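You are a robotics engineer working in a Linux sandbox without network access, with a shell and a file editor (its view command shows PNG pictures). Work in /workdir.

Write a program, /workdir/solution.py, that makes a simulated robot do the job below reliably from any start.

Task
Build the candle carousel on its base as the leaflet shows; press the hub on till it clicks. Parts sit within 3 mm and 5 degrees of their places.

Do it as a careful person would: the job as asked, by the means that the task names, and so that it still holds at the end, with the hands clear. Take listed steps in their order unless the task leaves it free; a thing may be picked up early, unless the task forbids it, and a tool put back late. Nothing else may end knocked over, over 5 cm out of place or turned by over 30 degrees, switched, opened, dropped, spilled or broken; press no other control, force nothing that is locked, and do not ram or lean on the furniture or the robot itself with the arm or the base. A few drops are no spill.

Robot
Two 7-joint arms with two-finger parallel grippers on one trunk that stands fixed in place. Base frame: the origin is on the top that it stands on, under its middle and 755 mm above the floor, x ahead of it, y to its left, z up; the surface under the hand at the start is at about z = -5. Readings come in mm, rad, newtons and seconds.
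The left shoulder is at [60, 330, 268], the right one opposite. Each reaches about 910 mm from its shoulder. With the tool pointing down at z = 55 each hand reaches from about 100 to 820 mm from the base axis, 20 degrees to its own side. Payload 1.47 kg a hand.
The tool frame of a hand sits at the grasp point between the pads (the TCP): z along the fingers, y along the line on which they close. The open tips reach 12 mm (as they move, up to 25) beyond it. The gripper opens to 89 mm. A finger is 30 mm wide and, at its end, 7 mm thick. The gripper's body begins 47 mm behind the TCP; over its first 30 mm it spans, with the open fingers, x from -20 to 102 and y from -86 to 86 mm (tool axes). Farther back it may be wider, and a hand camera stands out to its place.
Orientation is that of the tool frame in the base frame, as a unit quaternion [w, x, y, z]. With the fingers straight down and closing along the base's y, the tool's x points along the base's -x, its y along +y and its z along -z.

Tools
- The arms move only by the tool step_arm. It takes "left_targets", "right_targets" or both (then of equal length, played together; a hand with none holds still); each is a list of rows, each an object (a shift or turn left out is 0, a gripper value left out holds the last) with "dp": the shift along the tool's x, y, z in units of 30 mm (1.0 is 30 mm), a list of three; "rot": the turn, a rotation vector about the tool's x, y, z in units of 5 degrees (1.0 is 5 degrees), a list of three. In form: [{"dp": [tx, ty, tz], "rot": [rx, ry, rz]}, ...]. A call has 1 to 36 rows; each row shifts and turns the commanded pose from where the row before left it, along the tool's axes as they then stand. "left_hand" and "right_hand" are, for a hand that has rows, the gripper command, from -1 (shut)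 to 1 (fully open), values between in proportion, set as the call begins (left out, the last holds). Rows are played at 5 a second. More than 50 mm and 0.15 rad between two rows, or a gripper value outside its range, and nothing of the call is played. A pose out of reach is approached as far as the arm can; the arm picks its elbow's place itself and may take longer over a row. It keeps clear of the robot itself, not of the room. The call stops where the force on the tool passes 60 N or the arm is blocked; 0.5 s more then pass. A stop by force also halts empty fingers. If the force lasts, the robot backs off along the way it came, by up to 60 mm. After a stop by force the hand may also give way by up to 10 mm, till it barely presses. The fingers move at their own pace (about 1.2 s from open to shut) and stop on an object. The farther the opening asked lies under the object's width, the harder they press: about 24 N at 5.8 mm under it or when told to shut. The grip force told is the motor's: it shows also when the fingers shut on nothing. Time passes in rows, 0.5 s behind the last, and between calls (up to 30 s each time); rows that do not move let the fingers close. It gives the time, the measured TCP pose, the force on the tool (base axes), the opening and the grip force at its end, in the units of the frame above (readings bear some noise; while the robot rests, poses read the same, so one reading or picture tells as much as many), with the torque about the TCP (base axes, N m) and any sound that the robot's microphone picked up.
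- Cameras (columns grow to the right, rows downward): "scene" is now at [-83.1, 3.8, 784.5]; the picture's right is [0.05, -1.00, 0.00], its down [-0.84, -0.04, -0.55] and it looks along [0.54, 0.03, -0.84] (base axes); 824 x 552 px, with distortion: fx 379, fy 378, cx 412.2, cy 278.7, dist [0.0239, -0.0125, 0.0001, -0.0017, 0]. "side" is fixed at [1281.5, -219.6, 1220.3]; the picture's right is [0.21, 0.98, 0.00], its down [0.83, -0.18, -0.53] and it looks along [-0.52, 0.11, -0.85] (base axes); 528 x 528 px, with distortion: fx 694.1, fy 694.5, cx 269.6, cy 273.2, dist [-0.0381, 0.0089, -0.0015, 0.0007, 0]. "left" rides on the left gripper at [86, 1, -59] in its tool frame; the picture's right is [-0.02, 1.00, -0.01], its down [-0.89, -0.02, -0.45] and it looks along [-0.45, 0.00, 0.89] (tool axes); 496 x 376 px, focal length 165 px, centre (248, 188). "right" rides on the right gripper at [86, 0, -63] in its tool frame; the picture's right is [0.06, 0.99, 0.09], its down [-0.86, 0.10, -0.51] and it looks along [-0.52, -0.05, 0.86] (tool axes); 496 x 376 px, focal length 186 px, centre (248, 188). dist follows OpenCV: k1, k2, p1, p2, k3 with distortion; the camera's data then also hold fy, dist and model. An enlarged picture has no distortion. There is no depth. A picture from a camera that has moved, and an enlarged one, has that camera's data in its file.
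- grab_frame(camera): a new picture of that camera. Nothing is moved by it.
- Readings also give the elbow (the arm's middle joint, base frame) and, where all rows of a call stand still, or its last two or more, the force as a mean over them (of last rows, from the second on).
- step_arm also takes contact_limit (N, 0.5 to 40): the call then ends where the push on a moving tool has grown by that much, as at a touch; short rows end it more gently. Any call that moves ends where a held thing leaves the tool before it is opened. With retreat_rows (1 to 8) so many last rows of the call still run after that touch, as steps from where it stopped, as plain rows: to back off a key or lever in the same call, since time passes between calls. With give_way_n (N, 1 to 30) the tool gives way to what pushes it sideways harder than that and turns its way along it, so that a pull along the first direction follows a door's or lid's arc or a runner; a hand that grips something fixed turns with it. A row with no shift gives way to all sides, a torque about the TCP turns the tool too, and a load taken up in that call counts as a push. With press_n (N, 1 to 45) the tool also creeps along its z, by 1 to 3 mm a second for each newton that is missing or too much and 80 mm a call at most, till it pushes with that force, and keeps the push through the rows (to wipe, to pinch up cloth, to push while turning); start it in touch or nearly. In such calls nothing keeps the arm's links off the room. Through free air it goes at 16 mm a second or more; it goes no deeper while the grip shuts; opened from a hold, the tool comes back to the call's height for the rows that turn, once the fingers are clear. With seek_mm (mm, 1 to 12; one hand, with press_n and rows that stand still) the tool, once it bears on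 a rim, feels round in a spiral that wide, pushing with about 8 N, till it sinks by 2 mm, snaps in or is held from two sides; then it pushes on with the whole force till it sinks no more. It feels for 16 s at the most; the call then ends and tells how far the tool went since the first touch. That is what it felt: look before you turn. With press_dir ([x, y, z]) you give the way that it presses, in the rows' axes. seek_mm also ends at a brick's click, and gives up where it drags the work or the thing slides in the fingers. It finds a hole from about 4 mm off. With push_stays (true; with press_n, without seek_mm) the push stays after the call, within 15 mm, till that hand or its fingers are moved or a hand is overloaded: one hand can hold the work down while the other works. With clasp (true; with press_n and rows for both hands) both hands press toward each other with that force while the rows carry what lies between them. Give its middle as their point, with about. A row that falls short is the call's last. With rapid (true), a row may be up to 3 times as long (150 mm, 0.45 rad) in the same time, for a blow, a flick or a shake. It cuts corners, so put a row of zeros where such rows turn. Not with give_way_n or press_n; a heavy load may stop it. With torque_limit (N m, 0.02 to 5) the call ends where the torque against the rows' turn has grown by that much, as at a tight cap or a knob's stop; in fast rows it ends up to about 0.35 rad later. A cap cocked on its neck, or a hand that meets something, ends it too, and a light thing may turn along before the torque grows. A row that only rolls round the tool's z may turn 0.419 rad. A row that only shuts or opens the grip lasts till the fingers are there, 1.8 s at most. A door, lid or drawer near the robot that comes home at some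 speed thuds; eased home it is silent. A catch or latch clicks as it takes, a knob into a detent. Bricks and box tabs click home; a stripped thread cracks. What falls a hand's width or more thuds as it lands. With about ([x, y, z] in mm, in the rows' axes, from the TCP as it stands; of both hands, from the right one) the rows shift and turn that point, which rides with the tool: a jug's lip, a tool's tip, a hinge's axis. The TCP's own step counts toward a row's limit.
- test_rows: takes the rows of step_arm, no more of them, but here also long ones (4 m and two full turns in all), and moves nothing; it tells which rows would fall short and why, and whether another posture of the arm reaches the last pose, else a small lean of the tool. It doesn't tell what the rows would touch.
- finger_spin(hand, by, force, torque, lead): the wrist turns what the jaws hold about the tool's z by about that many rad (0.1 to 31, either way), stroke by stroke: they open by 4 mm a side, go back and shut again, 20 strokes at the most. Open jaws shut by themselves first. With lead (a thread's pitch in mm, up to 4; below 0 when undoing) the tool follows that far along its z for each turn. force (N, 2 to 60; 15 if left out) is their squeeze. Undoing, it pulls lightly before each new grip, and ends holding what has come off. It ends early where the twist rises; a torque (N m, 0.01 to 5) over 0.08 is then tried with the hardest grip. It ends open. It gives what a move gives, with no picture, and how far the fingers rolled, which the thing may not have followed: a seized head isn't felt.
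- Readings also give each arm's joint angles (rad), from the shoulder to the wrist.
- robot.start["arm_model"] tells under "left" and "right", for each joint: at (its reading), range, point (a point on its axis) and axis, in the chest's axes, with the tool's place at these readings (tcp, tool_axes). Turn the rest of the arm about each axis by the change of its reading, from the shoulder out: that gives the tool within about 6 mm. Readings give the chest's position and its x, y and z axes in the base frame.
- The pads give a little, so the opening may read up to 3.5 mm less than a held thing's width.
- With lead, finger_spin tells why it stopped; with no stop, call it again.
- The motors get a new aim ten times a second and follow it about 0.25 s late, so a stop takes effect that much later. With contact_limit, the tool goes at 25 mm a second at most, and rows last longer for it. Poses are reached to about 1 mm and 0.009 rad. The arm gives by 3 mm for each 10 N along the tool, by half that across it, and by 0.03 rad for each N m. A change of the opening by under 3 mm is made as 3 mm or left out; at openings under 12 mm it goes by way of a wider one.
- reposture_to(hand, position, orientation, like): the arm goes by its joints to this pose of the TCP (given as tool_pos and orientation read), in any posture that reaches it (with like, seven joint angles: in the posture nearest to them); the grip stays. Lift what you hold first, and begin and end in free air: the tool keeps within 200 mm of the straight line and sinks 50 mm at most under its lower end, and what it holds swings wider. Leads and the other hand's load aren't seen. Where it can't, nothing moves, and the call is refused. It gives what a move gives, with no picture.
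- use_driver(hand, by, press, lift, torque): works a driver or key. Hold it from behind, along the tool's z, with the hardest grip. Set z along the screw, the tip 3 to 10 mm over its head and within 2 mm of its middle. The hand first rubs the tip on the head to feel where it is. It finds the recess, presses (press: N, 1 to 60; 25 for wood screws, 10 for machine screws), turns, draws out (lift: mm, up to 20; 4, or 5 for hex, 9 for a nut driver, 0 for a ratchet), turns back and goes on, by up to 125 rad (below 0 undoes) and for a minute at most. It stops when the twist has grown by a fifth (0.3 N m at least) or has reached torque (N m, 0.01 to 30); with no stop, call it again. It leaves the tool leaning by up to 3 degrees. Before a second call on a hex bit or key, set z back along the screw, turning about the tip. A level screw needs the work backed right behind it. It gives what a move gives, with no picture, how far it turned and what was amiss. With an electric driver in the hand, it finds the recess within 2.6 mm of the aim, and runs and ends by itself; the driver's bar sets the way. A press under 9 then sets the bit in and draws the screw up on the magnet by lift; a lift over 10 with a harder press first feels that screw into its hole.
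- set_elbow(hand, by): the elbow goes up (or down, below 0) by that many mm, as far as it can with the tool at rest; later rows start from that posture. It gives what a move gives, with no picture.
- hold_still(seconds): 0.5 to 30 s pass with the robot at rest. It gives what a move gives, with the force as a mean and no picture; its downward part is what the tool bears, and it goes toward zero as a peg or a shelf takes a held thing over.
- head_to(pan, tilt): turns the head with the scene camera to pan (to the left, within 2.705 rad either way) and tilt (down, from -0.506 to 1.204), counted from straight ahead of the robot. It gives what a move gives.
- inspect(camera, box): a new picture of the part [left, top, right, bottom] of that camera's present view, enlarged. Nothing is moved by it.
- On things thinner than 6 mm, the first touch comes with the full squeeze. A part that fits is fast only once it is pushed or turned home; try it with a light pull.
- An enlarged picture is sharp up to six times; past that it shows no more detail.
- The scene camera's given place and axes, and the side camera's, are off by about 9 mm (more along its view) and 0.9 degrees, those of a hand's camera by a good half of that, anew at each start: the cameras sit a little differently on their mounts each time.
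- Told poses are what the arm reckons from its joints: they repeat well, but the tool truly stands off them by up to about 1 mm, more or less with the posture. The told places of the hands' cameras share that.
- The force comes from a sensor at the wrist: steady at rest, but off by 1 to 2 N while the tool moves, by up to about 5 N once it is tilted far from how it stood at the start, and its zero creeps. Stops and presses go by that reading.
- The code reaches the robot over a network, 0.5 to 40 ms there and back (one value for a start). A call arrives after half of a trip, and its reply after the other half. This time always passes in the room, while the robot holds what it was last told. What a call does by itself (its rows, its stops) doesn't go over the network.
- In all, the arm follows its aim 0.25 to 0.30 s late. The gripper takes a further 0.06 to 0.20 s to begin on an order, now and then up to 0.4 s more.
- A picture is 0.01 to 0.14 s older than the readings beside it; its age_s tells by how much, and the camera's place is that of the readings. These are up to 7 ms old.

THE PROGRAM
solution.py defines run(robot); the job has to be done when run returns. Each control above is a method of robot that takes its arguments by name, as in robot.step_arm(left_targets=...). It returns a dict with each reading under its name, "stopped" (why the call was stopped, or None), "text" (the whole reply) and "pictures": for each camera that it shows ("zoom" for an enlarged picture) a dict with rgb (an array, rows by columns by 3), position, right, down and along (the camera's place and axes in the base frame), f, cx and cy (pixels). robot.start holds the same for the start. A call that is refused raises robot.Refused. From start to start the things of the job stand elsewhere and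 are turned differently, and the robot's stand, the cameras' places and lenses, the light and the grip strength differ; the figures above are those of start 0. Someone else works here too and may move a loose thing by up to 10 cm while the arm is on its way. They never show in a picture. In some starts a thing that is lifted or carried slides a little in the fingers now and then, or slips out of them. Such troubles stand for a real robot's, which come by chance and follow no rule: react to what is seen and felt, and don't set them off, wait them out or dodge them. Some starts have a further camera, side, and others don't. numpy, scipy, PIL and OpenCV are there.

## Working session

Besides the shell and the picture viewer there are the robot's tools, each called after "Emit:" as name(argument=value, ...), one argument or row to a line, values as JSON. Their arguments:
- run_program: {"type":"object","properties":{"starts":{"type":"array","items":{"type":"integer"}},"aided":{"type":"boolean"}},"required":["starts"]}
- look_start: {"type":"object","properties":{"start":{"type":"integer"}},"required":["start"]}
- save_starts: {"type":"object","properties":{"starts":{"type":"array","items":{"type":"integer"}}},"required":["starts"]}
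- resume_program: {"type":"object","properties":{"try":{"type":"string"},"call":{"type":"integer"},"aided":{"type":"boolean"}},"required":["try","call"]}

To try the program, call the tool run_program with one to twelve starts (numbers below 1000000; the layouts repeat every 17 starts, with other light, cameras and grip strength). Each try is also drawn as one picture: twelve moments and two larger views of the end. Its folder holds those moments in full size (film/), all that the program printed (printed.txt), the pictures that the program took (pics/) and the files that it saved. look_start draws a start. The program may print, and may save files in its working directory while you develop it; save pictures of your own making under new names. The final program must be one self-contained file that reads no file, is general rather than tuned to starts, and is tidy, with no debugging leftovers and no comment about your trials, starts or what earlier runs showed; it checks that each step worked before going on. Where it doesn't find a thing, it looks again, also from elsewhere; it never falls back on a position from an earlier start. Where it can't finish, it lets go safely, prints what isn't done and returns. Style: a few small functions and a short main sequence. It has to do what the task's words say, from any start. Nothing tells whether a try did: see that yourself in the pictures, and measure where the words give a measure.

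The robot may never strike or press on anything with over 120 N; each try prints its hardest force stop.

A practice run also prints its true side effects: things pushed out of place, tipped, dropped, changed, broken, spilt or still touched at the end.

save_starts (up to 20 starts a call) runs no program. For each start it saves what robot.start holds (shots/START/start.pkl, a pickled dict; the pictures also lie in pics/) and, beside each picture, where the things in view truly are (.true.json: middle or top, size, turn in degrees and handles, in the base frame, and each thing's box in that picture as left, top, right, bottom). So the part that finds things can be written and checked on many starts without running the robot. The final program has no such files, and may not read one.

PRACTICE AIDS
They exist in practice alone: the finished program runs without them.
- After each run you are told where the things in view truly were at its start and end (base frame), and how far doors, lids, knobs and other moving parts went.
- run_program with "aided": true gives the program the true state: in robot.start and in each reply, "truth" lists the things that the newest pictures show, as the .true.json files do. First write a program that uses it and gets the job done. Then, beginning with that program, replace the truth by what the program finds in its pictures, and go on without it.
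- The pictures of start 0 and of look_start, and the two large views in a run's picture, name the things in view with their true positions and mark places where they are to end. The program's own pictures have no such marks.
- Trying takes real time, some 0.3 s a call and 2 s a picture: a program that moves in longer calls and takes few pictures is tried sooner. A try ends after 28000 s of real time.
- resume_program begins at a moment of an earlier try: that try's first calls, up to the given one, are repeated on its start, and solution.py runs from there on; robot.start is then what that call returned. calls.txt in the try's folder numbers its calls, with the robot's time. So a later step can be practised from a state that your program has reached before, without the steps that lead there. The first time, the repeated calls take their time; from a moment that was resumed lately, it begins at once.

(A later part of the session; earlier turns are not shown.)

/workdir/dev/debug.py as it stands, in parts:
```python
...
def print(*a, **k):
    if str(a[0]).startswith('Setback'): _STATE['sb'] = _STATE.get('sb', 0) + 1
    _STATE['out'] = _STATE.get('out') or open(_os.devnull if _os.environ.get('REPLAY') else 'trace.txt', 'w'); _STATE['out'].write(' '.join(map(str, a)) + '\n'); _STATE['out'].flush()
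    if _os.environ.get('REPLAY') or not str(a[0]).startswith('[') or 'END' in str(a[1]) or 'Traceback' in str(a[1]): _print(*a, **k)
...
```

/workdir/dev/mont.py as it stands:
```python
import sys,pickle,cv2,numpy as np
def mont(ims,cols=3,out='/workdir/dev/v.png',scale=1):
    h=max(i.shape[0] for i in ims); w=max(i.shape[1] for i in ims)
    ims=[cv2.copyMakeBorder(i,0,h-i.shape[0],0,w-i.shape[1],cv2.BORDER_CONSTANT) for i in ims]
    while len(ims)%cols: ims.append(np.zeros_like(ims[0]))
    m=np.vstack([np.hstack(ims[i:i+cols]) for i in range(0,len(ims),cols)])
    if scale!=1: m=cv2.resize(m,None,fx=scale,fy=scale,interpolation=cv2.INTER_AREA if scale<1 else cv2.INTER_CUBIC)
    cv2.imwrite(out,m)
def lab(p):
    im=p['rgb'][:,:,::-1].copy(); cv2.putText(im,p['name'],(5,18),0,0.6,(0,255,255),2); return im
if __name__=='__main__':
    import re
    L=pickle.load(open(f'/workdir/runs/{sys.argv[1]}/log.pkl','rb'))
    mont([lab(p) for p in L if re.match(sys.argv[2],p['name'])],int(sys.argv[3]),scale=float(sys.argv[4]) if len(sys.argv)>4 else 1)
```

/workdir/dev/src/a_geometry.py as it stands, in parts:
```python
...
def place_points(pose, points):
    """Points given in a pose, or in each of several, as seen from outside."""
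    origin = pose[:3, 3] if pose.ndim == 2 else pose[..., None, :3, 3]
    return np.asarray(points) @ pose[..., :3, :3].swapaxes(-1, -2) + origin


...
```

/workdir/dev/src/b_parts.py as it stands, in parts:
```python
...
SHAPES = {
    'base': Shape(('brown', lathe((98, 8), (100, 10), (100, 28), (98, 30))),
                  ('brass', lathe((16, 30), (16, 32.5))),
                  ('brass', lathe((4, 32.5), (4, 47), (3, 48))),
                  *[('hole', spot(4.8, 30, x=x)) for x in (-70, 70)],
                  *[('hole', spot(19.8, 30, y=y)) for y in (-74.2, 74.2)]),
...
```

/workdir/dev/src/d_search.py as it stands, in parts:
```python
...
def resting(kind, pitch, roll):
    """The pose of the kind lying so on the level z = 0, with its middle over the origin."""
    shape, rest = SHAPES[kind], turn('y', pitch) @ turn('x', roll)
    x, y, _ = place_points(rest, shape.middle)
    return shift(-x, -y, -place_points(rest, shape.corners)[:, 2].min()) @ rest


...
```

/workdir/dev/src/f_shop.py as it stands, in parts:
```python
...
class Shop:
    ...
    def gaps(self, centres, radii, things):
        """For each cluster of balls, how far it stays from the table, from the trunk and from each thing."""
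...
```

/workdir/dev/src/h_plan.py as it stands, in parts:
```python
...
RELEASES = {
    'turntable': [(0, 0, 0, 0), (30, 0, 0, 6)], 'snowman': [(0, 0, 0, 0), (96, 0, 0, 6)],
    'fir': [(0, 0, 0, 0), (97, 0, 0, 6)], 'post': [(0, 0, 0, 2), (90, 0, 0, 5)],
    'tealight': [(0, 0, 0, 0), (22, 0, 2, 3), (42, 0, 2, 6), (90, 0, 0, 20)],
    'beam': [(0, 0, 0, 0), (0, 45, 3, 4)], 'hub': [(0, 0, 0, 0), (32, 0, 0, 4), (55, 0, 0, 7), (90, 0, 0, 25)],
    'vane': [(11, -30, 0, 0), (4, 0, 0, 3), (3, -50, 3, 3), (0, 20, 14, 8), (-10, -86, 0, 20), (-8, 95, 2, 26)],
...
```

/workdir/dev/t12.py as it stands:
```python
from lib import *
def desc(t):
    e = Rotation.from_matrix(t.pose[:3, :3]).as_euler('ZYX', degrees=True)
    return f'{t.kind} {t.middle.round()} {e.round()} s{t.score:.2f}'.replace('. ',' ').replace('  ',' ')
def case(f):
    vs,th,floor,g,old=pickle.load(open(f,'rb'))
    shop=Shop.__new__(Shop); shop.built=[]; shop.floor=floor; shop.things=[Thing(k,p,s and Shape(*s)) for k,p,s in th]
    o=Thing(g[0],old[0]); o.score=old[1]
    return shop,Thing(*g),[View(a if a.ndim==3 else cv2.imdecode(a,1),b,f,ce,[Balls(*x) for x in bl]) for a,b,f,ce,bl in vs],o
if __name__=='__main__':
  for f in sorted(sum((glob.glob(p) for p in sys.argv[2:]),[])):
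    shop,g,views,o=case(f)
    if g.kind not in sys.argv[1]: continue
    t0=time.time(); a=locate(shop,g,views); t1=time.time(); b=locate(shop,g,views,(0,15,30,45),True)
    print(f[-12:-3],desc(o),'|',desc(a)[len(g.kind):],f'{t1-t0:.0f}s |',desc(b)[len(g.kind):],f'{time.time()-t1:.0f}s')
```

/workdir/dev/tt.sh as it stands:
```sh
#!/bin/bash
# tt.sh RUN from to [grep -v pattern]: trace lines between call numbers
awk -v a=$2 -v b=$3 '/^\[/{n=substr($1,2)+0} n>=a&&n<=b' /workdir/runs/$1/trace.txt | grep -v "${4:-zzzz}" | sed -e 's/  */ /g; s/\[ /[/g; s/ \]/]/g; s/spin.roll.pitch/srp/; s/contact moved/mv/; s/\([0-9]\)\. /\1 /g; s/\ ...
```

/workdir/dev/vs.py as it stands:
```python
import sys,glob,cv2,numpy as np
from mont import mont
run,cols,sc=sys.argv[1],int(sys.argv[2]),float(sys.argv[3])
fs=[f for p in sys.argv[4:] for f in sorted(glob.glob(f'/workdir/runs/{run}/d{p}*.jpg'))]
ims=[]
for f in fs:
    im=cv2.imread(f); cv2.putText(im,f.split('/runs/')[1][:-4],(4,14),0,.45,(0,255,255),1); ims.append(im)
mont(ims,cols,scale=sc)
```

Emit:
run_program(
  starts=[208,210,218,224,308,319],
)

```text
start 208: the program ran to its end; ended at 1041 s after 755 calls; force stops 0; side effects: none; picture: runs/038_start208/film.png
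truly, at the start (base frame, mm): carousel base middle [515.0, -101.0, 35.0], turned 88.0 degrees; carousel turntable middle [351.0, 273.0, 79.0], turned -148.0 degrees; carousel fir middle [436.0, 49.0, 48.0], turned 8.0 degrees; carousel snowman middle [537.0, 98.0, 23.0], turned 121.0 degrees; tealight middle [675.0, -32.0, 18.0], turned 132.0 degrees; carousel post middle [395.0, 61.0, 77.0], turned 58.0 degrees; tealight middle [439.0, 214.0, 22.0], turned 3.0 degrees; carousel post middle [382.0, 130.0, 77.0], turned 100.0 degrees; carousel beam middle [600.0, 154.0, 24.0], turned 100.0 degrees; carousel vane middle [706.0, -206.0, 13.0], turned 97.0 degrees; carousel vane middle [569.0, -281.0, 28.0], turned -80.0 degrees; carousel vane middle [480.0, -297.0, 28.0], turned -80.0 degrees; carousel vane middle [704.0, -419.0, 16.0], turned 154.0 degrees; carousel vane middle [595.0, -423.0, 28.0], turned -80.0 degrees; carousel vane middle [506.0, -440.0, 28.0], turned -80.0 degrees; vane hub middle [512.0, 331.0, 36.0], turned 123.0 degrees
truly, at the end (base frame, mm): carousel base middle [515.0, -101.0, 35.0], turned 88.0 degrees; carousel turntable middle [515.0, -101.0, 111.0], turned 87.0 degrees; carousel fir middle [513.0, -135.0, 81.0], turned -73.0 degrees; carousel snowman middle [517.0, -67.0, 76.0], turned -93.0 degrees; tealight middle [441.0, -99.0, 39.0], turned 77.0 degrees; carousel post middle [517.0, -31.0, 91.0], turned 11.0 degrees; tealight middle [588.0, -103.0, 39.0], turned -31.0 degrees; carousel post middle [513.0, -171.0, 91.0], turned -11.0 degrees; carousel beam middle [516.0, -101.0, 147.0], turned 89.0 degrees; carousel vane middle [579.0, -67.0, 181.0], turned 28.0 degrees; carousel vane middle [517.0, -29.0, 181.0], turned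 88.0 degrees; carousel vane middle [452.0, -135.0, 181.0], turned -152.0 degrees; carousel vane middle [513.0, -173.0, 181.0], turned -92.0 degrees; carousel vane middle [577.0, -139.0, 181.0], turned -32.0 degrees; carousel vane middle [454.0, -63.0, 181.0], turned 148.0 degrees; vane hub middle [515.0, -101.0, 188.0], turned -152.0 degrees
Setback: the fingers did not get the vane.
The carousel is built.
[755] END setbacks 1 real 1227s cpu 190s sim 1040.7

start 210: the program ran to its end; ended at 1184 s after 827 calls; force stops 0; side effects: none; picture: runs/038_start210/film.png
truly, at the start (base frame, mm): carousel base middle [530.0, -134.0, 32.0], turned -106.0 degrees; carousel turntable middle [524.0, 272.0, 76.0], turned 127.0 degrees; carousel fir middle [490.0, 49.0, 44.0], turned -62.0 degrees; carousel snowman middle [583.0, 113.0, 39.0], turned -175.0 degrees; tealight middle [586.0, 59.0, 18.0], turned -167.0 degrees; carousel post middle [449.0, 61.0, 73.0], turned 86.0 degrees; tealight middle [607.0, 153.0, 18.0], turned -140.0 degrees; carousel post middle [454.0, 131.0, 73.0], turned -36.0 degrees; carousel beam middle [662.0, 94.0, 21.0], turned -102.0 degrees; carousel vane middle [706.0, -169.0, 7.0], turned -121.0 degrees; carousel vane middle [530.0, -313.0, 25.0], turned -94.0 degrees; carousel vane middle [243.0, -314.0, 4.0], turned -40.0 degrees; carousel vane middle [629.0, -374.0, 13.0], turned -175.0 degrees; carousel vane middle [519.0, -458.0, 25.0], turned -94.0 degrees; carousel vane middle [429.0, -451.0, 25.0], turned -94.0 degrees; vane hub middle [670.0, 258.0, 33.0], turned 52.0 degrees
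truly, at the end (base frame, mm): carousel base middle [532.0, -134.0, 32.0], turned -106.0 degrees; carousel turntable middle [532.0, -134.0, 108.0], turned -107.0 degrees; carousel fir middle [542.0, -102.0, 77.0], turned 25.0 degrees; carousel snowman middle [522.0, -167.0, 72.0], turned -1.0 degrees; tealight middle [460.0, -114.0, 36.0], turned -11.0 degrees; carousel post middle [551.0, -67.0, 88.0], turned -158.0 degrees; tealight middle [603.0, -154.0, 36.0], turned -51.0 degrees; carousel post middle [512.0, -202.0, 88.0], turned 85.0 degrees; carousel beam middle [531.0, -134.0, 144.0], turned 74.0 degrees; carousel vane middle [461.0, -150.0, 178.0], turned -167.0 degrees; carousel vane middle [482.0, -81.0, 178.0], turned 133.0 degrees; carousel vane middle [602.0, -118.0, 178.0], turned 13.0 degrees; carousel vane middle [552.0, -65.0, 178.0], turned 73.0 degrees; carousel vane middle [581.0, -186.0, 178.0], turned -47.0 degrees; carousel vane middle [511.0, -203.0, 178.0], turned -107.0 degrees; vane hub middle [532.0, -134.0, 185.0], turned -167.0 degrees
The carousel is built.
[827] END setbacks 0 real 1403s cpu 236s sim 1184.3

start 218: the program ran to its end; ended at 1630 s after 1162 calls; force stops 0; side effects: none; picture: runs/038_start218/film.png
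truly, at the start (base frame, mm): carousel base middle [520.0, -91.0, 33.0], turned 109.0 degrees; carousel turntable middle [350.0, 239.0, 77.0], turned -130.0 degrees; carousel fir middle [434.0, 59.0, 45.0], turned 164.0 degrees; carousel snowman middle [528.0, 60.0, 40.0], turned -180.0 degrees; tealight middle [510.0, 149.0, 20.0], turned 29.0 degrees; carousel post middle [394.0, 52.0, 74.0], turned -32.0 degrees; tealight middle [479.0, 211.0, 20.0], turned 9.0 degrees; carousel post middle [378.0, 120.0, 74.0], turned 15.0 degrees; carousel beam middle [594.0, 155.0, 22.0], turned 103.0 degrees; carousel vane middle [679.0, -53.0, 12.0], turned 107.0 degrees; carousel vane middle [584.0, -281.0, 26.0], turned -77.0 degrees; carousel vane middle [496.0, -301.0, 26.0], turned -77.0 degrees; carousel vane middle [753.0, -371.0, 11.0], turned -101.0 degrees; carousel vane middle [617.0, -422.0, 26.0], turned -77.0 degrees; carousel vane middle [531.0, -415.0, 24.0], turned 60.0 degrees; vane hub middle [532.0, 336.0, 34.0], turned 124.0 degrees
truly, at the end (base frame, mm): carousel base middle [520.0, -91.0, 33.0], turned 109.0 degrees; carousel turntable middle [521.0, -91.0, 109.0], turned -71.0 degrees; carousel fir middle [510.0, -59.0, 78.0], turned -89.0 degrees; carousel snowman middle [532.0, -123.0, 73.0], turned 143.0 degrees; tealight middle [450.0, -114.0, 37.0], turned -108.0 degrees; carousel post middle [498.0, -24.0, 89.0], turned -61.0 degrees; tealight middle [590.0, -68.0, 37.0], turned -14.0 degrees; carousel post middle [543.0, -157.0, 89.0], turned 145.0 degrees; carousel beam middle [521.0, -90.0, 145.0], turned 109.0 degrees; carousel vane middle [544.0, -159.0, 179.0], turned -71.0 degrees; carousel vane middle [497.0, -23.0, 179.0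], turned 109.0 degrees; carousel vane middle [352.0, 261.0, 19.0], turned -46.0 degrees; carousel vane middle [473.0, -145.0, 179.0], turned -131.0 degrees; carousel vane middle [591.0, -105.0, 179.0], turned -11.0 degrees; carousel vane middle [450.0, -77.0, 179.0], turned 169.0 degrees; vane hub middle [521.0, -91.0, 186.0], turned -11.0 degrees
Setback: stopped (right hand): the held thing left the tool; the commanded pose is now the measured one.
Setback: the vane has slipped out of the fingers.
Setback: stopped (right hand): the held thing left the tool; the commanded pose is now the measured one.
Setback: the vane has slipped out of the fingers.
Setback: the vane is no longer where it was.
Setback: stopped (left hand): the held thing left the tool; the commanded pose is now the measured one.
Setback: the vane has slipped out of the fingers.
Stopped: too many setbacks. Not built in: vane.
[1162] END setbacks 7 real 1742s cpu 230s sim 1630.0

start 224: the program ran to its end; ended at 1489 s after 1048 calls; force stops 0; side effects: none; picture: runs/038_start224/film.png
truly, at the start (base frame, mm): carousel base middle [463.0, -73.0, 27.0], turned 131.0 degrees; carousel turntable middle [205.0, 141.0, 71.0], turned -133.0 degrees; carousel fir middle [338.0, 44.0, 44.0], turned -160.0 degrees; carousel snowman middle [363.0, 98.0, 15.0], turned 93.0 degrees; tealight middle [367.0, 127.0, 14.0], turned 177.0 degrees; carousel post middle [276.0, -28.0, 65.0], turned 109.0 degrees; tealight middle [331.0, 169.0, 14.0], turned -50.0 degrees; carousel post middle [231.0, 77.0, 65.0], turned 32.0 degrees; carousel beam middle [431.0, 184.0, 16.0], turned -59.0 degrees; carousel vane middle [673.0, -154.0, 20.0], turned -50.0 degrees; carousel vane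 middle [604.0, -212.0, 20.0], turned -50.0 degrees; carousel vane middle [535.0, -269.0, 20.0], turned -50.0 degrees; carousel vane middle [766.0, -265.0, 20.0], turned -50.0 degrees; carousel vane middle [697.0, -323.0, 20.0], turned -50.0 degrees; carousel vane middle [628.0, -381.0, 20.0], turned -50.0 degrees; vane hub middle [309.0, 338.0, 28.0], turned 119.0 degrees
truly, at the end (base frame, mm): carousel base middle [463.0, -73.0, 27.0], turned 131.0 degrees; carousel turntable middle [463.0, -73.0, 103.0], turned 131.0 degrees; carousel fir middle [486.0, -99.0, 73.0], turned 175.0 degrees; carousel snowman middle [441.0, -47.0, 68.0], turned 40.0 degrees; tealight middle [520.0, -24.0, 31.0], turned -104.0 degrees; carousel post middle [509.0, -125.0, 83.0], turned -153.0 degrees; tealight middle [408.0, -122.0, 31.0], turned -159.0 degrees; carousel post middle [418.0, -20.0, 83.0], turned 35.0 degrees; carousel beam middle [464.0, -73.0, 139.0], turned -49.0 degrees; carousel vane middle [511.0, -127.0, 173.0], turned -49.0 degrees; carousel vane middle [416.0, -19.0, 173.0], turned 131.0 degrees; carousel vane middle [486.0, -5.0, 173.0], turned 71.0 degrees; carousel vane middle [534.0, -59.0, 173.0], turned 11.0 degrees; carousel vane middle [440.0, -141.0, 173.0], turned -109.0 degrees; carousel vane middle [393.0, -87.0, 173.0], turned -169.0 degrees; vane hub middle [463.0, -73.0, 180.0], turned -49.0 degrees
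Setback: the fingers did not get the snowman.
Setback: the snowman cannot be put there as it is held.
Setback: the snowman cannot be put there as it is held.
The carousel is built.
[1048] END setbacks 3 real 1681s cpu 248s sim 1489.1

start 308: the program ran to its end; ended at 1038 s after 766 calls; force stops 0; side effects: none; picture: runs/038_start308/film.png
truly, at the start (base frame, mm): carousel base middle [502.0, -71.0, 33.0], turned -168.0 degrees; carousel turntable middle [435.0, 336.0, 77.0], turned -69.0 degrees; carousel fir middle [704.0, -76.0, 45.0], turned -145.0 degrees; carousel snowman middle [671.0, 32.0, 40.0], turned 131.0 degrees; tealight middle [570.0, 168.0, 19.0], turned 177.0 degrees; carousel post middle [422.0, 71.0, 74.0], turned 82.0 degrees; tealight middle [396.0, 182.0, 19.0], turned -98.0 degrees; carousel post middle [408.0, 140.0, 74.0], turned 28.0 degrees; carousel beam middle [611.0, 187.0, 22.0], turned 116.0 degrees; carousel vane middle [728.0, -213.0, 17.0], turned 124.0 degrees; carousel vane middle [606.0, -265.0, 26.0], turned -78.0 degrees; carousel vane middle [464.0, -313.0, 10.0], turned -79.0 degrees; carousel vane middle [724.0, -388.0, 26.0], turned -78.0 degrees; carousel vane middle [636.0, -407.0, 26.0], turned -78.0 degrees; carousel vane middle [548.0, -426.0, 26.0], turned -78.0 degrees; vane hub middle [584.0, 354.0, 34.0], turned -178.0 degrees
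truly, at the end (base frame, mm): carousel base middle [503.0, -71.0, 33.0], turned -168.0 degrees; carousel turntable middle [503.0, -71.0, 109.0], turned -168.0 degrees; carousel fir middle [536.0, -65.0, 78.0], turned -18.0 degrees; carousel snowman middle [470.0, -78.0, 73.0], turned 115.0 degrees; tealight middle [518.0, -144.0, 37.0], turned 85.0 degrees; carousel post middle [434.0, -86.0, 89.0], turned -128.0 degrees; tealight middle [488.0, 1.0, 37.0], turned -75.0 degrees; carousel post middle [571.0, -57.0, 89.0], turned -7.0 degrees; carousel beam middle [503.0, -71.0, 145.0], turned -168.0 degrees; carousel vane middle [550.0, -126.0, 179.0], turned -49.0 degrees; carousel vane middle [456.0, -17.0, 179.0], turned 131.0 degrees; carousel vane middle [480.0, -140.0, 179.0], turned -109.0 degrees; carousel vane middle [574.0, -57.0, 179.0], turned 11.0 degrees; carousel vane middle [526.0, -3.0, 179.0], turned 71.0 degrees; carousel vane middle [432.0, -85.0, 179.0], turned -169.0 degrees; vane hub middle [503.0, -71.0, 186.0], turned 11.0 degrees
The carousel is built.
[766] END setbacks 0 real 1204s cpu 163s sim 1038.3

start 319: the program ran to its end; ended at 1083 s after 762 calls; force stops 0; side effects: none; picture: runs/038_start319/film.png
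truly, at the start (base frame, mm): carousel base middle [544.0, -364.0, 32.0], turned 85.0 degrees; carousel turntable middle [495.0, 41.0, 76.0], turned -141.0 degrees; carousel fir middle [481.0, -85.0, 20.0], turned 169.0 degrees; carousel snowman middle [604.0, -198.0, 40.0], turned 149.0 degrees; tealight middle [598.0, -130.0, 19.0], turned -36.0 degrees; carousel post middle [443.0, -146.0, 74.0], turned 81.0 degrees; tealight middle [625.0, -26.0, 19.0], turned -50.0 degrees; carousel post middle [454.0, -77.0, 74.0], turned -134.0 degrees; carousel beam middle [671.0, -132.0, 21.0], turned -111.0 degrees; carousel vane middle [582.0, -540.0, 25.0], turned -99.0 degrees; carousel vane middle [493.0, -526.0, 25.0], turned -99.0 degrees; carousel vane middle [404.0, -511.0, 25.0], turned -99.0 degrees; carousel vane middle [559.0, -683.0, 25.0], turned -99.0 degrees; carousel vane middle [470.0, -669.0, 25.0], turned -99.0 degrees; carousel vane middle [381.0, -654.0, 25.0], turned -99.0 degrees; vane hub middle [703.0, 36.0, 33.0], turned -162.0 degrees
truly, at the end (base frame, mm): carousel base middle [544.0, -364.0, 32.0], turned 85.0 degrees; carousel turntable middle [545.0, -364.0, 108.0], turned -94.0 degrees; carousel fir middle [548.0, -330.0, 78.0], turned -4.0 degrees; carousel snowman middle [542.0, -398.0, 73.0], turned 71.0 degrees; tealight middle [618.0, -370.0, 36.0], turned -128.0 degrees; carousel post middle [538.0, -433.0, 88.0], turned -122.0 degrees; tealight middle [471.0, -358.0, 36.0], turned 164.0 degrees; carousel post middle [550.0, -294.0, 88.0], turned -160.0 degrees; carousel beam middle [545.0, -364.0, 144.0], turned -95.0 degrees; carousel vane middle [549.0, -292.0, 178.0], turned 86.0 degrees; carousel vane middle [540.0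, -436.0, 178.0], turned -94.0 degrees; carousel vane middle [481.0, -396.0, 178.0], turned -154.0 degrees; carousel vane middle [609.0, -332.0, 178.0], turned 26.0 degrees; carousel vane middle [485.0, -324.0, 178.0], turned 146.0 degrees; carousel vane middle [605.0, -404.0, 178.0], turned -34.0 degrees; vane hub middle [545.0, -364.0, 185.0], turned -94.0 degrees
The carousel is built.
[762] END setbacks 0 real 1258s cpu 191s sim 1083.2
```

```bash
cd /workdir/dev; grep -n 'Setback' ../runs/038_start218/trace.txt | head -2;  ./tt.sh 038_start218 640 1200 | cut -c1-190
```

```text
111:Setback: stopped (right hand): the held thing left the tool; the commanded pose is now the measured one.
112:Setback: the vane has slipped out of the fingers.
[645] confirm vane True [0.64, 0.69]
[655] study vane [616.9 -422.8 31.4] ypr[-77.1 3.1 -178.2] s0.81 -> vane [616.7 -422.5 25.8] ypr[-77.2 3.3 1.7] s0.95 2.5s
[655] plan 5.6 right at[20 0 6] srp[-0 0 -0] early0.0 lean4 0.3s
[664] held vane [617 -422.6 25.9] ypr[-77.2 3.3 1.5] s0.95 gap 11.9 off [-0.2 0.5 -0.8] q [-0.16 0.51 0.02 1.89 0.07 0.74 -1.99]
[668] in hand s0.78 [0.78] mv [0.22 0.15 -0.32] rot [0.8 -2.1 1] lean 4 q [-0.17 0.41 0.02 1.85 0.07 0.88 -1.97]
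[674] in hand s0.73 [0.75, 0.57] mv [-0.02 0.12 -0.27] rot [-0.7 -0.7 -0.5] lean 2 q [0.42 0.3 -0.01 1.64 0.03 1.23 -2.54]
[677] down 4 stop [0.33 0.71 12.09] F [0.4 -0.2 -0.6]
[678] down 8 free [1.53 1.11 0.39] F [0.2 -0.4 4.6]
[681] in hand s0.68 [0.66, 0.25] mv [0.26 -0.07 0.38] rot [-0.5 -0 -0.3] lean 3 q [0.41 0.34 0 1.66 0.03 1.18 -2.54]
[687] confirm vane True [0.73, 0.5]
[695] study vane [753 -371.8 11.9] ypr[-102 1.9 -33.2] s0.69 -> vane [752.7 -371.2 9.8] ypr[-101.6 2.7 -29.9] s0.74 1.9s
[695] plan none {'right': 6, 'left': 0}
[695] detour 11.7 right [21 0 6] lean3 0.7s
[703] held vane [752.4 -371.5 10] ypr[-101.5 2.8 -30.1] s0.74 gap 13.6 off [1.6 -0.3 3.4] q [-0.05 1.06 0.02 0.95 0.04 1.12 -1.43]
[707] in hand s0.58 [0.62] mv [-0.34 0.09 -1.81] rot [-11.3 -2.7 -1.5] lean 3 q [-0.05 0.99 0.02 0.92 0.03 1.23 -1.43]
[711] ! reposture_to stopped (right hand): the held thing left the tool; the commanded pose is now the measured one
Setback: stopped (right hand): the held thing left the tool; the commanded pose is now the measured one.
Setback: the vane has slipped out of the fingers.
[731] carousel moved [0.38 -0.12 -0.48] -0.12 rotor 179.8->-179.9
[742] study vane [491.4 -271.2 25.5] ypr[-96.2 2.4 -0.8] s0.94 -> vane [465.5 -312.5 18.7] ypr[-177.2 0.1 167.7] s0.81 2.7s
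[742] plan none {'right': 22, 'left': 2}
[742] detour 43.5 left [21 0 6] lean18 0.4s
[755] held vane [466.4 -312.5 18.4] ypr[-176.9 -0.5 167.9] s0.81 gap 13.6 off [0.1 -0.9 2] q [0.94 1.14 -0.01 0.9 0.25 0.85 0.85]
[759] in hand s0.43 [0.49] mv [-1.33 0.06 -0.14] rot [-26.9 -4.4 -4.4] lean 18 q [0.94 1.06 -0.02 0.88 0.24 0.95 0.87]
[768] in hand s0.50 [0.52] mv [-6.25 -1.37 12.23] rot [-1.3 -7.8 -5] lean 0 q [0.02 0.23 -0.02 2.12 0 0.79 0.99]
[781] study vane [488.7 221.1 14.7] ypr[168.6 10.8 -27.3] s0.74 -> vane [506.3 202.6 17.1] ypr[160.8 9.9 -30.9] s0.88 2.0s
[781] plan 6.6 left at[20 0 6] srp[-0 0 -0] early0.0 lean32 0.4s
[788] held vane [506.2 202.6 17.3] ypr[160.8 10 -31.1] s0.88 gap 11.9 off [-0.5 -0.5 0.4] q [0.56 0.37 -0.08 2.21 -0.9 0.7 0.94]
[792] in hand s0.82 [0.81] mv [-0.17 -0.19 -0.46] rot [0.7 0.2 -0.5] lean 32 q [0.55 0.23 -0.05 2.21 -0.81 0.81 0.82]
[800] in hand s0.86 [0.77, 0.91] mv [-0.19 0.24 0.61] rot [-0.6 -0 0.2] lean 1 q [0.79 0.54 0.02 1.3 -0.01 1.29 1.66]
[803] down 4 free [-0 -0.81 -0.13] F [0.3 -0.2 3.6]
[806] in hand s0.90 [0.57, 0.94] mv [0.09 0.24 -0.04] rot [-0.3 -0.4 -0.1] lean 0 q [0.8 0.56 0.02 1.33 -0.01 1.24 1.67]
[812] confirm vane True [0.67, 0.75]
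[822] study vane [540.3 317 19.9] ypr[-125.2 0.9 163.2] s0.81 -> vane [540.3 317.2 19.1] ypr[-125 -0.2 163] s0.84 2.1s
[822] plan none {'right': 0, 'left': 10}
[822] detour 40.5 left [0 0 -10] lean53 0.4s
[830] held vane [540.1 316.8 19.3] ypr[-125.1 -0.2 163.6] s0.84 gap 10.7 off [-0.4 -0.1 -0.1] q [-0.33 0.34 0.07 2.37 1.93 0.69 0.49]
[834] in hand s0.75 [0.74] mv [-0.17 0.04 0.19] rot [0.5 -0.4 0.3] lean 54 q [-0.32 0.15 0.08 2.42 1.78 0.66 0.7]
[843] in hand s0.81 [0.78] mv [0.63 0.02 0.38] rot [-0.4 0.6 -0.6] lean 17 q [0.14 0.02 0.27 2.44 -0.48 0.68 1.3]
[856] study vane [461.3 252.5 25.2] ypr[119.7 -8 95.1] s0.84 -> vane [473.6 260.8 18.9] ypr[118 -0.3 162.2] s0.89 1.8s
[856] plan none {'right': 13, 'left': 24}
[856] detour 39.4 left [0 0 -10] lean52 0.6s
[866] held vane [472.8 260.5 19.6] ypr[118 -0.4 162.3] s0.89 gap 11.3 off [-0.7 -0.8 0.5] q [0 0.84 0.03 1.45 0.39 1.68 -2.75]
[870] in hand s0.83 [0.81] mv [-0.45 0.39 -0.7] rot [-0.2 1.6 -0.2] lean 52 q [-0.02 0.74 0.04 1.44 0.38 1.78 -2.7]
[874] in hand s0.73 [0.7] mv [0.14 0.04 0.23] rot [0.2 -1.2 -0.1] lean 18 q [0.4 0.22 -0.01 2.15 -0.35 0.94 -1.33]
[889] study vane [460.2 251.5 26.7] ypr[160.1 -8 95.2] s0.89 -> vane [464.8 264.6 19.6] ypr[158.3 -0.3 162.7] s0.83 2.4s
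[889] plan none {'right': 13, 'left': 24}
[889] detour 41.3 left [0 0 -10] lean38 0.7s
[897] held vane [464.5 264.6 19.5] ypr[158.2 -0.2 162.7] s0.83 gap 11.3 off [-0.1 0.5 0.1] q [-0.13 0.45 0.06 2.04 0.64 1.08 -2.46]
[901] in hand s0.79 [0.76] mv [0.04 0.11 -0.43] rot [0 0.9 -0.2] lean 38 q [-0.14 0.33 0.06 2.02 0.61 1.19 -2.38]
[905] in hand s0.64 [0.61] mv [0.15 -0.03 0.15] rot [0 -0.3 -0.1] lean 32 q [-0.04 0.13 -0.04 2.28 0.17 1.27 -0.06]
[917] study vane [359.8 269.2 30.4] ypr[-79.6 -8 95.1] s0.83 -> vane [345 266.5 19] ypr[-80.8 -0.2 162.6] s0.80 1.8s
[917] plan none {'right': 14, 'left': 22}
[917] detour 44.1 right [21 0 6] lean13 0.7s
[928] held vane [345.5 266.1 19.4] ypr[-81.2 -0.2 162.1] s0.80 gap 13.6 off [0.8 0.6 2.3] q [1.17 0.87 0.04 1.34 -0.29 0.85 -0.35]
[932] in hand s0.76 [0.78] mv [0.06 -1.02 -0.02] rot [-7.7 -2.3 -0.5] lean 12 q [1.19 0.78 0.03 1.31 -0.25 0.96 -0.39]
[936] in hand s0.78 [0.76] mv [-0.1 0.09 -0.26] rot [0.2 -0.1 0.5] lean 0 q [0.98 0.95 0.04 0.96 -0.03 1.23 -2.13]
[950] study vane [460.9 252.7 20.9] ypr[0.1 -2.4 157.4] s0.80 -> vane [460.2 253.4 18.9] ypr[1.7 -0.1 163.2] s0.91 1.9s
[950] plan none {'right': 15, 'left': 23}
[950] detour 41.1 right [0 0 -10] lean38 0.9s
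Setback: the vane is no longer where it was.
[967] study vane [459.3 253.3 18.7] ypr[1.7 -0.1 163.2] s0.91 -> vane [502.2 291.2 19.2] ypr[1.1 -0.2 162.8] s0.93 1.9s
[967] plan none {'right': 11, 'left': 23}
[967] detour 42.1 left [0 0 -10] lean38 0.8s
[975] held vane [502.1 290.9 19.4] ypr[0.9 -0.4 163.1] s0.93 gap 10.7 off [-0.7 -1.1 0.4] q [0.41 0.29 -0.01 2.29 -0.74 1 -0.61]
[979] in hand s0.84 [0.81] mv [-0.03 -0.08 -0] rot [0.4 -0.9 0.4] lean 38 q [0.41 0.15 0 2.29 -0.68 1.13 -0.71]
[983] in hand s0.86 [0.84] mv [0.28 0.39 -0.04] rot [-0.4 -0.1 -0.1] lean 32 q [0.36 0.48 -0.01 1.79 -0.33 1.34 2.38]
[997] study vane [461.3 252.6 30] ypr[-160.1 -7.8 95] s0.93 -> vane [459 264.9 19.3] ypr[-167.5 -0.2 162.6] s0.91 1.7s
[997] plan none {'right': 8, 'left': 26}
[997] detour 39.2 left [0 0 -10] lean53 0.6s
[1006] held vane [459.1 264 20] ypr[-167.5 -0.1 163] s0.91 gap 11.3 off [0.4 -0.4 0.9] q [-0.3 0.38 0.04 2.29 1.2 1.01 -2.58]
[1010] in hand s0.89 [0.87] mv [-0.43 0.25 -0.42] rot [-0 0.5 -0] lean 53 q [-0.3 0.22 0.03 2.32 1.13 1.07 -2.44]
[1014] in hand s0.79 [0.77] mv [-0.45 0.4 -0.05] rot [-0.1 1.3 0.1] lean 17 q [-0.13 -0.02 0.07 2.46 0.39 0.83 0.5]
[1026] study vane [460.7 253.6 26.8] ypr[-39.9 -7.8 94.9] s0.91 -> vane [450.2 238.8 19.1] ypr[-37.2 -0.2 162.9] s0.82 1.9s
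[1026] plan none {'right': 14, 'left': 25}
[1026] detour 39.5 left [0 0 -10] lean53 0.8s
[1035] held vane [450.4 239.2 19.8] ypr[-37.2 -0.2 163] s0.82 gap 11.3 off [-0.2 0.7 1.4] q [0.32 0.16 0.33 2.64 -1.35 1.01 2.73]
[1039] in hand s0.91 [0.88] mv [-0.35 0.34 -0.1] rot [-0.4 0.9 -0.2] lean 53 q [0.32 -0.08 0.34 2.68 -1.18 1.01 2.5]
[1042] ! reposture_to heard: thud | stopped (left hand): the held thing left the tool; the commanded pose is now the measured one
Setback: stopped (left hand): the held thing left the tool; the commanded pose is now the measured one.
Setback: the vane has slipped out of the fingers.
[1071] study vane [426.2 259.6 39.4] ypr[-67.5 15.8 99.9] s0.82 -> vane [407.9 269 18.6] ypr[-61.6 0.1 162.7] s0.88 1.9s
[1071] plan none {'right': 14, 'left': 23}
[1071] detour 43.2 right [0 0 -10] lean65 0.9s
[1081] held vane [408.8 267.7 19.2] ypr[-61.6 -0.1 161.6] s0.88 gap 11.3 off [1.5 -0.5 1.1] q [1.25 0.83 -0.01 1.64 -1.94 0.71 2.43]
[1085] in hand s0.93 [0.9] mv [-0.21 0.41 -0.72] rot [-0.3 1.8 0.1] lean 64 q [1.24 0.69 0.01 1.69 -1.85 0.69 2.31]
[1089] in hand s0.82 [0.79] mv [-0.06 0.17 -0.12] rot [-0.1 0.6 0.2] lean 9 q [1.18 0.63 0.03 1.55 -0.21 0.9 -0.93]
[1105] study vane [360.4 269.3 23] ypr[39.9 -8.2 95] s0.88 -> vane [370.9 258.5 19.3] ypr[40.3 -0.7 162] s0.86 1.8s
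[1105] plan none {'right': 20, 'left': 22}
[1105] detour 42.7 left [21 0 6] lean12 0.7s
[1114] held vane [371 258.4 19.3] ypr[40.4 -0.8 162] s0.86 gap 13.6 off [1.3 -0.6 1.3] q [0.28 -0.02 0.08 2.67 -0.18 0.67 1.22]
[1118] in hand s0.73 [0.77] mv [0.74 0.11 -0.94] rot [21.6 3.9 -0.6] lean 12 q [0.36 -0.19 0.01 2.63 -0.14 0.88 1.18]
[1121] in hand s0.79 [0.81] mv [-0.15 -0.04 -0.34] rot [-1.2 -0.2 -0.4] lean 0 q [0.24 -0.08 -0.04 2.52 -0.01 0.71 0.2]
[1133] study vane [463.1 253.1 22] ypr[-0.3 -3.9 171.9] s0.86 -> vane [463.3 254.6 19] ypr[0.1 -0.2 162.8] s0.87 2.0s
[1133] plan none {'right': 15, 'left': 24}
[1133] detour 41.4 left [0 0 -10] lean38 0.9s
[1143] held vane [463.5 254.9 19.4] ypr[-0 -0.3 162.8] s0.87 gap 11.3 off [0.9 0 0.5] q [0.5 0.24 0.01 2.37 -0.69 1.02 2.6]
[1147] in hand s0.82 [0.79] mv [-0.1 0.16 -0.23] rot [-0.3 0.9 -0.1] lean 38 q [0.51 0.09 0.02 2.35 -0.63 1.15 2.5]
[1154] in hand s0.72 [0.74] mv [-5.8 -1.68 4.81] rot [-2.9 1.1 -3.2] lean 32 q [-0.24 -0.11 -0.03 2.59 0.45 1.1 0.27]
Stopped: too many setbacks. Not built in: vane.
[1162] END setbacks 7 real 1742s cpu 230s sim 1630.0
```

```bash
cd /workdir/dev; cat > t41.py <<'EOF'
from t16 import *
from scipy.spatial import Delaunay
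def com(kind):
    s=SHAPES[kind]; rng=np.random.default_rng(0); p=rng.uniform(s.corners.min(0),s.corners.max(0),(200000,3)); return np.vstack([q[s.gaps(q)<0] for q in np.split(p,50)]).mean(0)
def fall(kind,pitch,roll,c):
    h=lambda p,r:place_points(resting(kind,p,r),c)[2]
    while True:
        b=min([(pitch+a,roll+b) for a in (0,-.25,.25,-1,1) for b in ((0,-1,1,.25,-.25) if kind in('vane','beam') else (0,))],key=lambda v:round(h(*v),6))
        if b==(pitch,roll): return b
        pitch,roll=b
if __name__=='__main__':
  c=com('vane'); print(c)
  for r in range(-180,180,10):
    p=min(np.arange(-20,20,.5),key=lambda p:place_points(resting('vane',p,r),c)[2]); print(r,p,round(place_points(resting('vane',p,r),c)[2],1),fall('vane',p,r,c),end=' | ')
  for k,v in RELEASES.items():
    c=com(k); print('\n',k,c.round(1),[(x[:2],fall(k,x[0],x[1],c)) for x in v],end='')
EOF
python t41.py; echo; grep -h 'study vane' ../runs/0[23]*/trace.txt | grep -v None | python -c "
import sys,re,collections
C=collections.Counter()
for l in sys.stdin:
    a,b=[list(map(float,x.split())) for x in re.findall(r'ypr\[([^\]]*)\]',l)]
    for rel in (11,-30),(4,0),(3,-50),(0,20),(-10,-86),(-8,95):
        if abs(a[1]-rel[0])<1.6 and abs(a[2]-rel[1])<4 and rel!=(4,0): C[rel,round(b[1]/3)*3,round(b[2]/10)*10]+=1
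print(sorted(C.items()))"
```

```text
[39.29 -0.02  4.93]
-180 -5.0 10.9 (np.float64(0.0), -196.75) | -170 -6.5 13.0 (np.float64(0.0), -196.75) | -160 -7.5 14.7 (np.float64(0.0), -196.75) | -150 -8.5 16.0 (np.float64(0.0), -196.75) | -140 -9.5 16.6 (np.float64(0.0), -196.75) | -130 -10.0 17.0 (np.float64(-10.0), -131.75) | -120 -10.5 16.8 (np.float64(-10.25), -120) | -110 -10.5 16.2 (np.float64(-7.75), -79.0) | -100 -10.5 15.3 (np.float64(-7.75), -79.0) | -90 -10.0 13.9 (np.float64(-7.75), -79.0) | -80 -8.0 13.1 (np.float64(-7.75), -79) | -70 -4.5 13.2 (np.float64(-4.5), -70) | -60 -0.5 13.1 (np.float64(0.0), -58.25) | -50 3.5 12.7 (np.float64(3.5), -50) | -40 7.5 12.1 (np.float64(10.5), -30.5) | -30 10.5 11.6 (np.float64(10.5), -30.5) | -20 9.5 13.4 (np.float64(10.5), -30.5) | -10 6.5 15.3 (np.float64(10.5), -30.5) | 0 4.0 16.7 (np.float64(10.5), -30.5) | 10 1.5 18.3 (np.float64(10.5), -30.5) | 20 -0.5 19.3 (np.float64(10.5), -30.5) | 30 -2.5 20.0 (np.float64(10.5), -30.5) | 40 -4.5 20.1 (np.float64(-4.5), 41) | 50 -6.0 19.5 (np.float64(-9.5), 92.25) | 60 -7.5 18.4 (np.float64(-9.5), 92.25) | 70 -9.0 16.9 (np.float64(-9.5), 92.25) | 80 -10.5 15.0 (np.float64(-9.5), 92.25) | 90 -10.0 13.8 (np.float64(-9.5), 92.25) | 100 -8.0 13.4 (np.float64(0.0), 134.25) | 110 -6.0 12.7 (np.float64(0.0), 134.25) | 120 -3.5 11.4 (np.float64(0.0), 134.25) | 130 -1.0 9.8 (np.float64(0.0), 134.25) | 140 0.0 9.0 (np.float64(0.0), 163.25) | 150 0.0 8.9 (np.float64(0.0), 163.25) | 160 0.0 8.5 (np.float64(0.0), 163.25) | 170 -2.0 9.4 (np.float64(0.0), 163.25) | 
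 turntable [ 0.   0.1 15.8] [((0, 0), (0, 0)), ((30, 0), (0, 0))]
 snowman [-0.  -0.  31.1] [((0, 0), (0, 0)), ((96, 0), (96.25, 0))]
 fir [-0.  -0.  31.9] [((0, 0), (0, 0)), ((97, 0), (97.25, 0))]
 post [ 0.  -0.  62.1] [((0, 0), (0, 0)), ((90, 0), (90, 0))]
 tealight [ 0.  -0.  10.8] [((0, 0), (0, 0)), ((22, 0), (0, 0)), ((42, 0), (0, 0)), ((90, 0), (90, 0))]
 beam [ 0.1 -0.   6. ] [((0, 0), (0, 0)), ((0, 45), (0, 0))]
 hub [ 0.  -0.1  9.6] [((0, 0), (0, 0)), ((32, 0), (0, 0)), ((55, 0), (0, 0)), ((90, 0), (90, 0))]
 vane [39.3 -0.   4.9] [((11, -30), (10.5, -30.5)), ((4, 0), (10.5, -30.5)), ((3, -50), (4, -49)), ((0, 20), (10.5, -30.5)), ((-10, -86), (-7.75, -79.0)), ((-8, 95), (0.0, 134.25))]
[(((-8, 95), 0, 160), 6), (((0, 20), 9, -30), 1), (((3, -50), 9, -30), 3), (((11, -30), -6, -70), 1), (((11, -30), 9, -30), 17)]
```

```bash
cd /workdir/dev; ./tt.sh 038_start224 100 380 'down\|carousel' | cut -c1-170
```

```text
[106] in hand s0.76 [0.81, 0.66] mv [0.07 0.1 0.07] rot [-0.1 -0.1 0] lean 0 q [0.56 0.1 0.01 2.12 0 0.93 0.9]
[112] in hand s0.83 [0.79, 0.81] mv [-1.17 0.25 -0.15] rot [0.1 0.6 -0.7] lean 0 q [0.56 0.15 0.01 2.15 -0.01 0.84 0.91]
[118] confirm turntable True [0.9, 0.85]
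[133] anyhow snowman [362.4 98.5 14.7] ypr[-178.5 83.8 180] s0.62
[133] study snowman [365.2 98.5 11.2] ypr[-178 86.7 -180] s0.76 -> snowman [362.4 98.5 14.7] ypr[-178.5 83.8 -180] s0.62 9.3s
[133] plan none {'right': 7, 'left': 11}
[133] detour 23.1 left [0 0 21.5] lean39 3.8s
Setback: the fingers did not get the snowman.
[163] anyhow snowman [363.1 92.8 15] ypr[-179 83.6 -180] s0.67
[163] study snowman [362.4 98.5 14.4] ypr[-178.4 84.1 -179.8] s0.62 -> snowman [363.1 92.8 15] ypr[-179 83.6 180] s0.67 9.0s
[163] plan none {'right': 14, 'left': 16}
[163] detour 23.2 right [0 0 58] lean4 5.9s
[174] held snowman [363 92.3 15.1] ypr[-178.3 84.1 -179.3] s0.67 gap 13.9 off [-0.2 -0.4 1.2] q [0.9 0.54 -0.02 1.89 0.08 0.76 0.8]
[178] in hand s0.55 [0.55] mv [-0.09 -0.14 0.1] rot [-0 0.5 0.4] lean 4 q [0.9 0.43 -0.02 1.86 0.07 0.89 0.81]
[182] in hand s0.59 [0.59] mv [0.01 -0 0.19] rot [-0 -0 -0.5] lean 4 q [1.15 0.56 0.02 1.65 0.07 0.96 1.11]
[198] anyhow snowman [246.1 212.2 14.6] ypr[-178.7 83.9 180] s0.59
[198] study snowman [245.8 216.1 14.9] ypr[179.8 84 -179.8] s0.67 -> snowman [246.1 212.2 14.6] ypr[-178.7 83.9 180] s0.59 7.4s
[198] plan 11.1 right at[0 0 47] srp[-0 0 70] early0.0 lean26 0.3s
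[210] held snowman [246.1 211.9 14.6] ypr[-177.4 84.4 -178.9] s0.59 gap 20.5 off [0.7 -0.5 0.8] q [1.03 0.79 0.05 1.47 0.38 1.14 0.83]
[214] in hand s0.46 [0.46] mv [0.02 -0.04 -0.59] rot [-0 0.6 -0.1] lean 25 q [1.02 0.7 0.05 1.45 0.36 1.25 0.87]
[223] in hand s0.50 [0.58, 0.0] mv [-4.33 -0.03 2.73] rot [-0.1 -14.8 0.8] lean 70 q [1.11 0.73 -0.02 1.64 -0.85 1.71 2.53]
Setback: the snowman cannot be put there as it is held.
[229] in hand s0.57 [0.61] mv [5.21 -0.06 -1.53] rot [-0.8 15 -0.6] lean 11 q [1.12 0.58 0.02 1.62 0.2 1.03 1.02]
[254] anyhow snowman [245.3 216.6 14.7] ypr[178.9 84.1 180] s0.61
[254] study snowman [246.5 217.3 13] ypr[-179.9 80.6 -180] s0.80 -> snowman [245.3 216.6 14.7] ypr[178.9 84.1 -180] s0.61 7.6s
[254] plan 9.4 right at[0 0 47] srp[-0 0 70] early0.0 lean26 0.3s
[266] held snowman [245.3 216.3 14.7] ypr[179.8 84.5 -179.3] s0.61 gap 20.5 off [-0.9 -0.5 0.6] q [1.05 0.79 0.03 1.48 0.41 1.13 0.85]
[270] in hand s0.52 [0.52] mv [-0.04 -0.21 -0.23] rot [-0 0.6 -0.1] lean 26 q [1.04 0.69 0.03 1.46 0.39 1.23 0.9]
[279] in hand s0.54 [0.62, 0.0] mv [-4.43 0.49 2.81] rot [-1.5 -14.7 1.1] lean 69 q [1.11 0.72 -0.02 1.66 -0.86 1.69 2.54]
[283] in hand s0.43 [0.47, 0.0] mv [0.27 -0.32 0.46] rot [0 5.2 -0.9] lean 84 q [1.17 0.88 -0.02 1.55 -0.96 1.88 2.55]
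[293] in hand s0.49 [0.52, 0.0] mv [0.29 0 -0.44] rot [0 -0.7 0.4] lean 79 q [1.14 0.83 -0.01 1.58 -0.93 1.83 2.56]
[333] in hand s0.45 [0.55, 0.0] mv [-0.84 -0.37 -1.08] rot [-0.6 -20.9 2.4] lean 80 q [1.15 0.84 -0.02 1.58 -0.93 1.83 2.55]
Setback: the snowman cannot be put there as it is held.
[343] in hand s0.38 [0.44] mv [-0.03 -0.12 -0.55] rot [-0 -5.6 0.3] lean 5 q [1.2 0.52 0.03 1.75 0.06 0.81 -0.25]
[360] study snowman [244.4 216.1 31.4] ypr[-102.7 83.2 177.6] s0.61 -> snowman [247.1 232.4 14.7] ypr[-97.5 83.7 -180] s0.73 1.7s
[360] plan 13.1 right at[0 0 47] srp[-0 0 82] early0.0 lean14 0.1s
[371] held snowman [247.1 232.2 14.7] ypr[-95.7 84.4 -178.1] s0.73 gap 20.5 off [0.5 -0.2 0.6] q [1.26 0.91 0.02 1.22 -0.06 1.25 -0.14]
[375] in hand s0.42 [0.44] mv [-0.38 -0.27 -0.43] rot [-0 0.6 1.2] lean 13 q [1.26 0.84 0.03 1.17 -0.06 1.37 -0.14]
```

```bash
cd /workdir/dev; python vs.py 038_start224 2 0.8 '02[12][349]_hover*' ; ls ../runs/038_start224/ | grep 'd02[12]'
```

```text
d0214_hover_snowman.jpg
d0223_hover_snowman.jpg
d0229_hover_snowman.jpg
```

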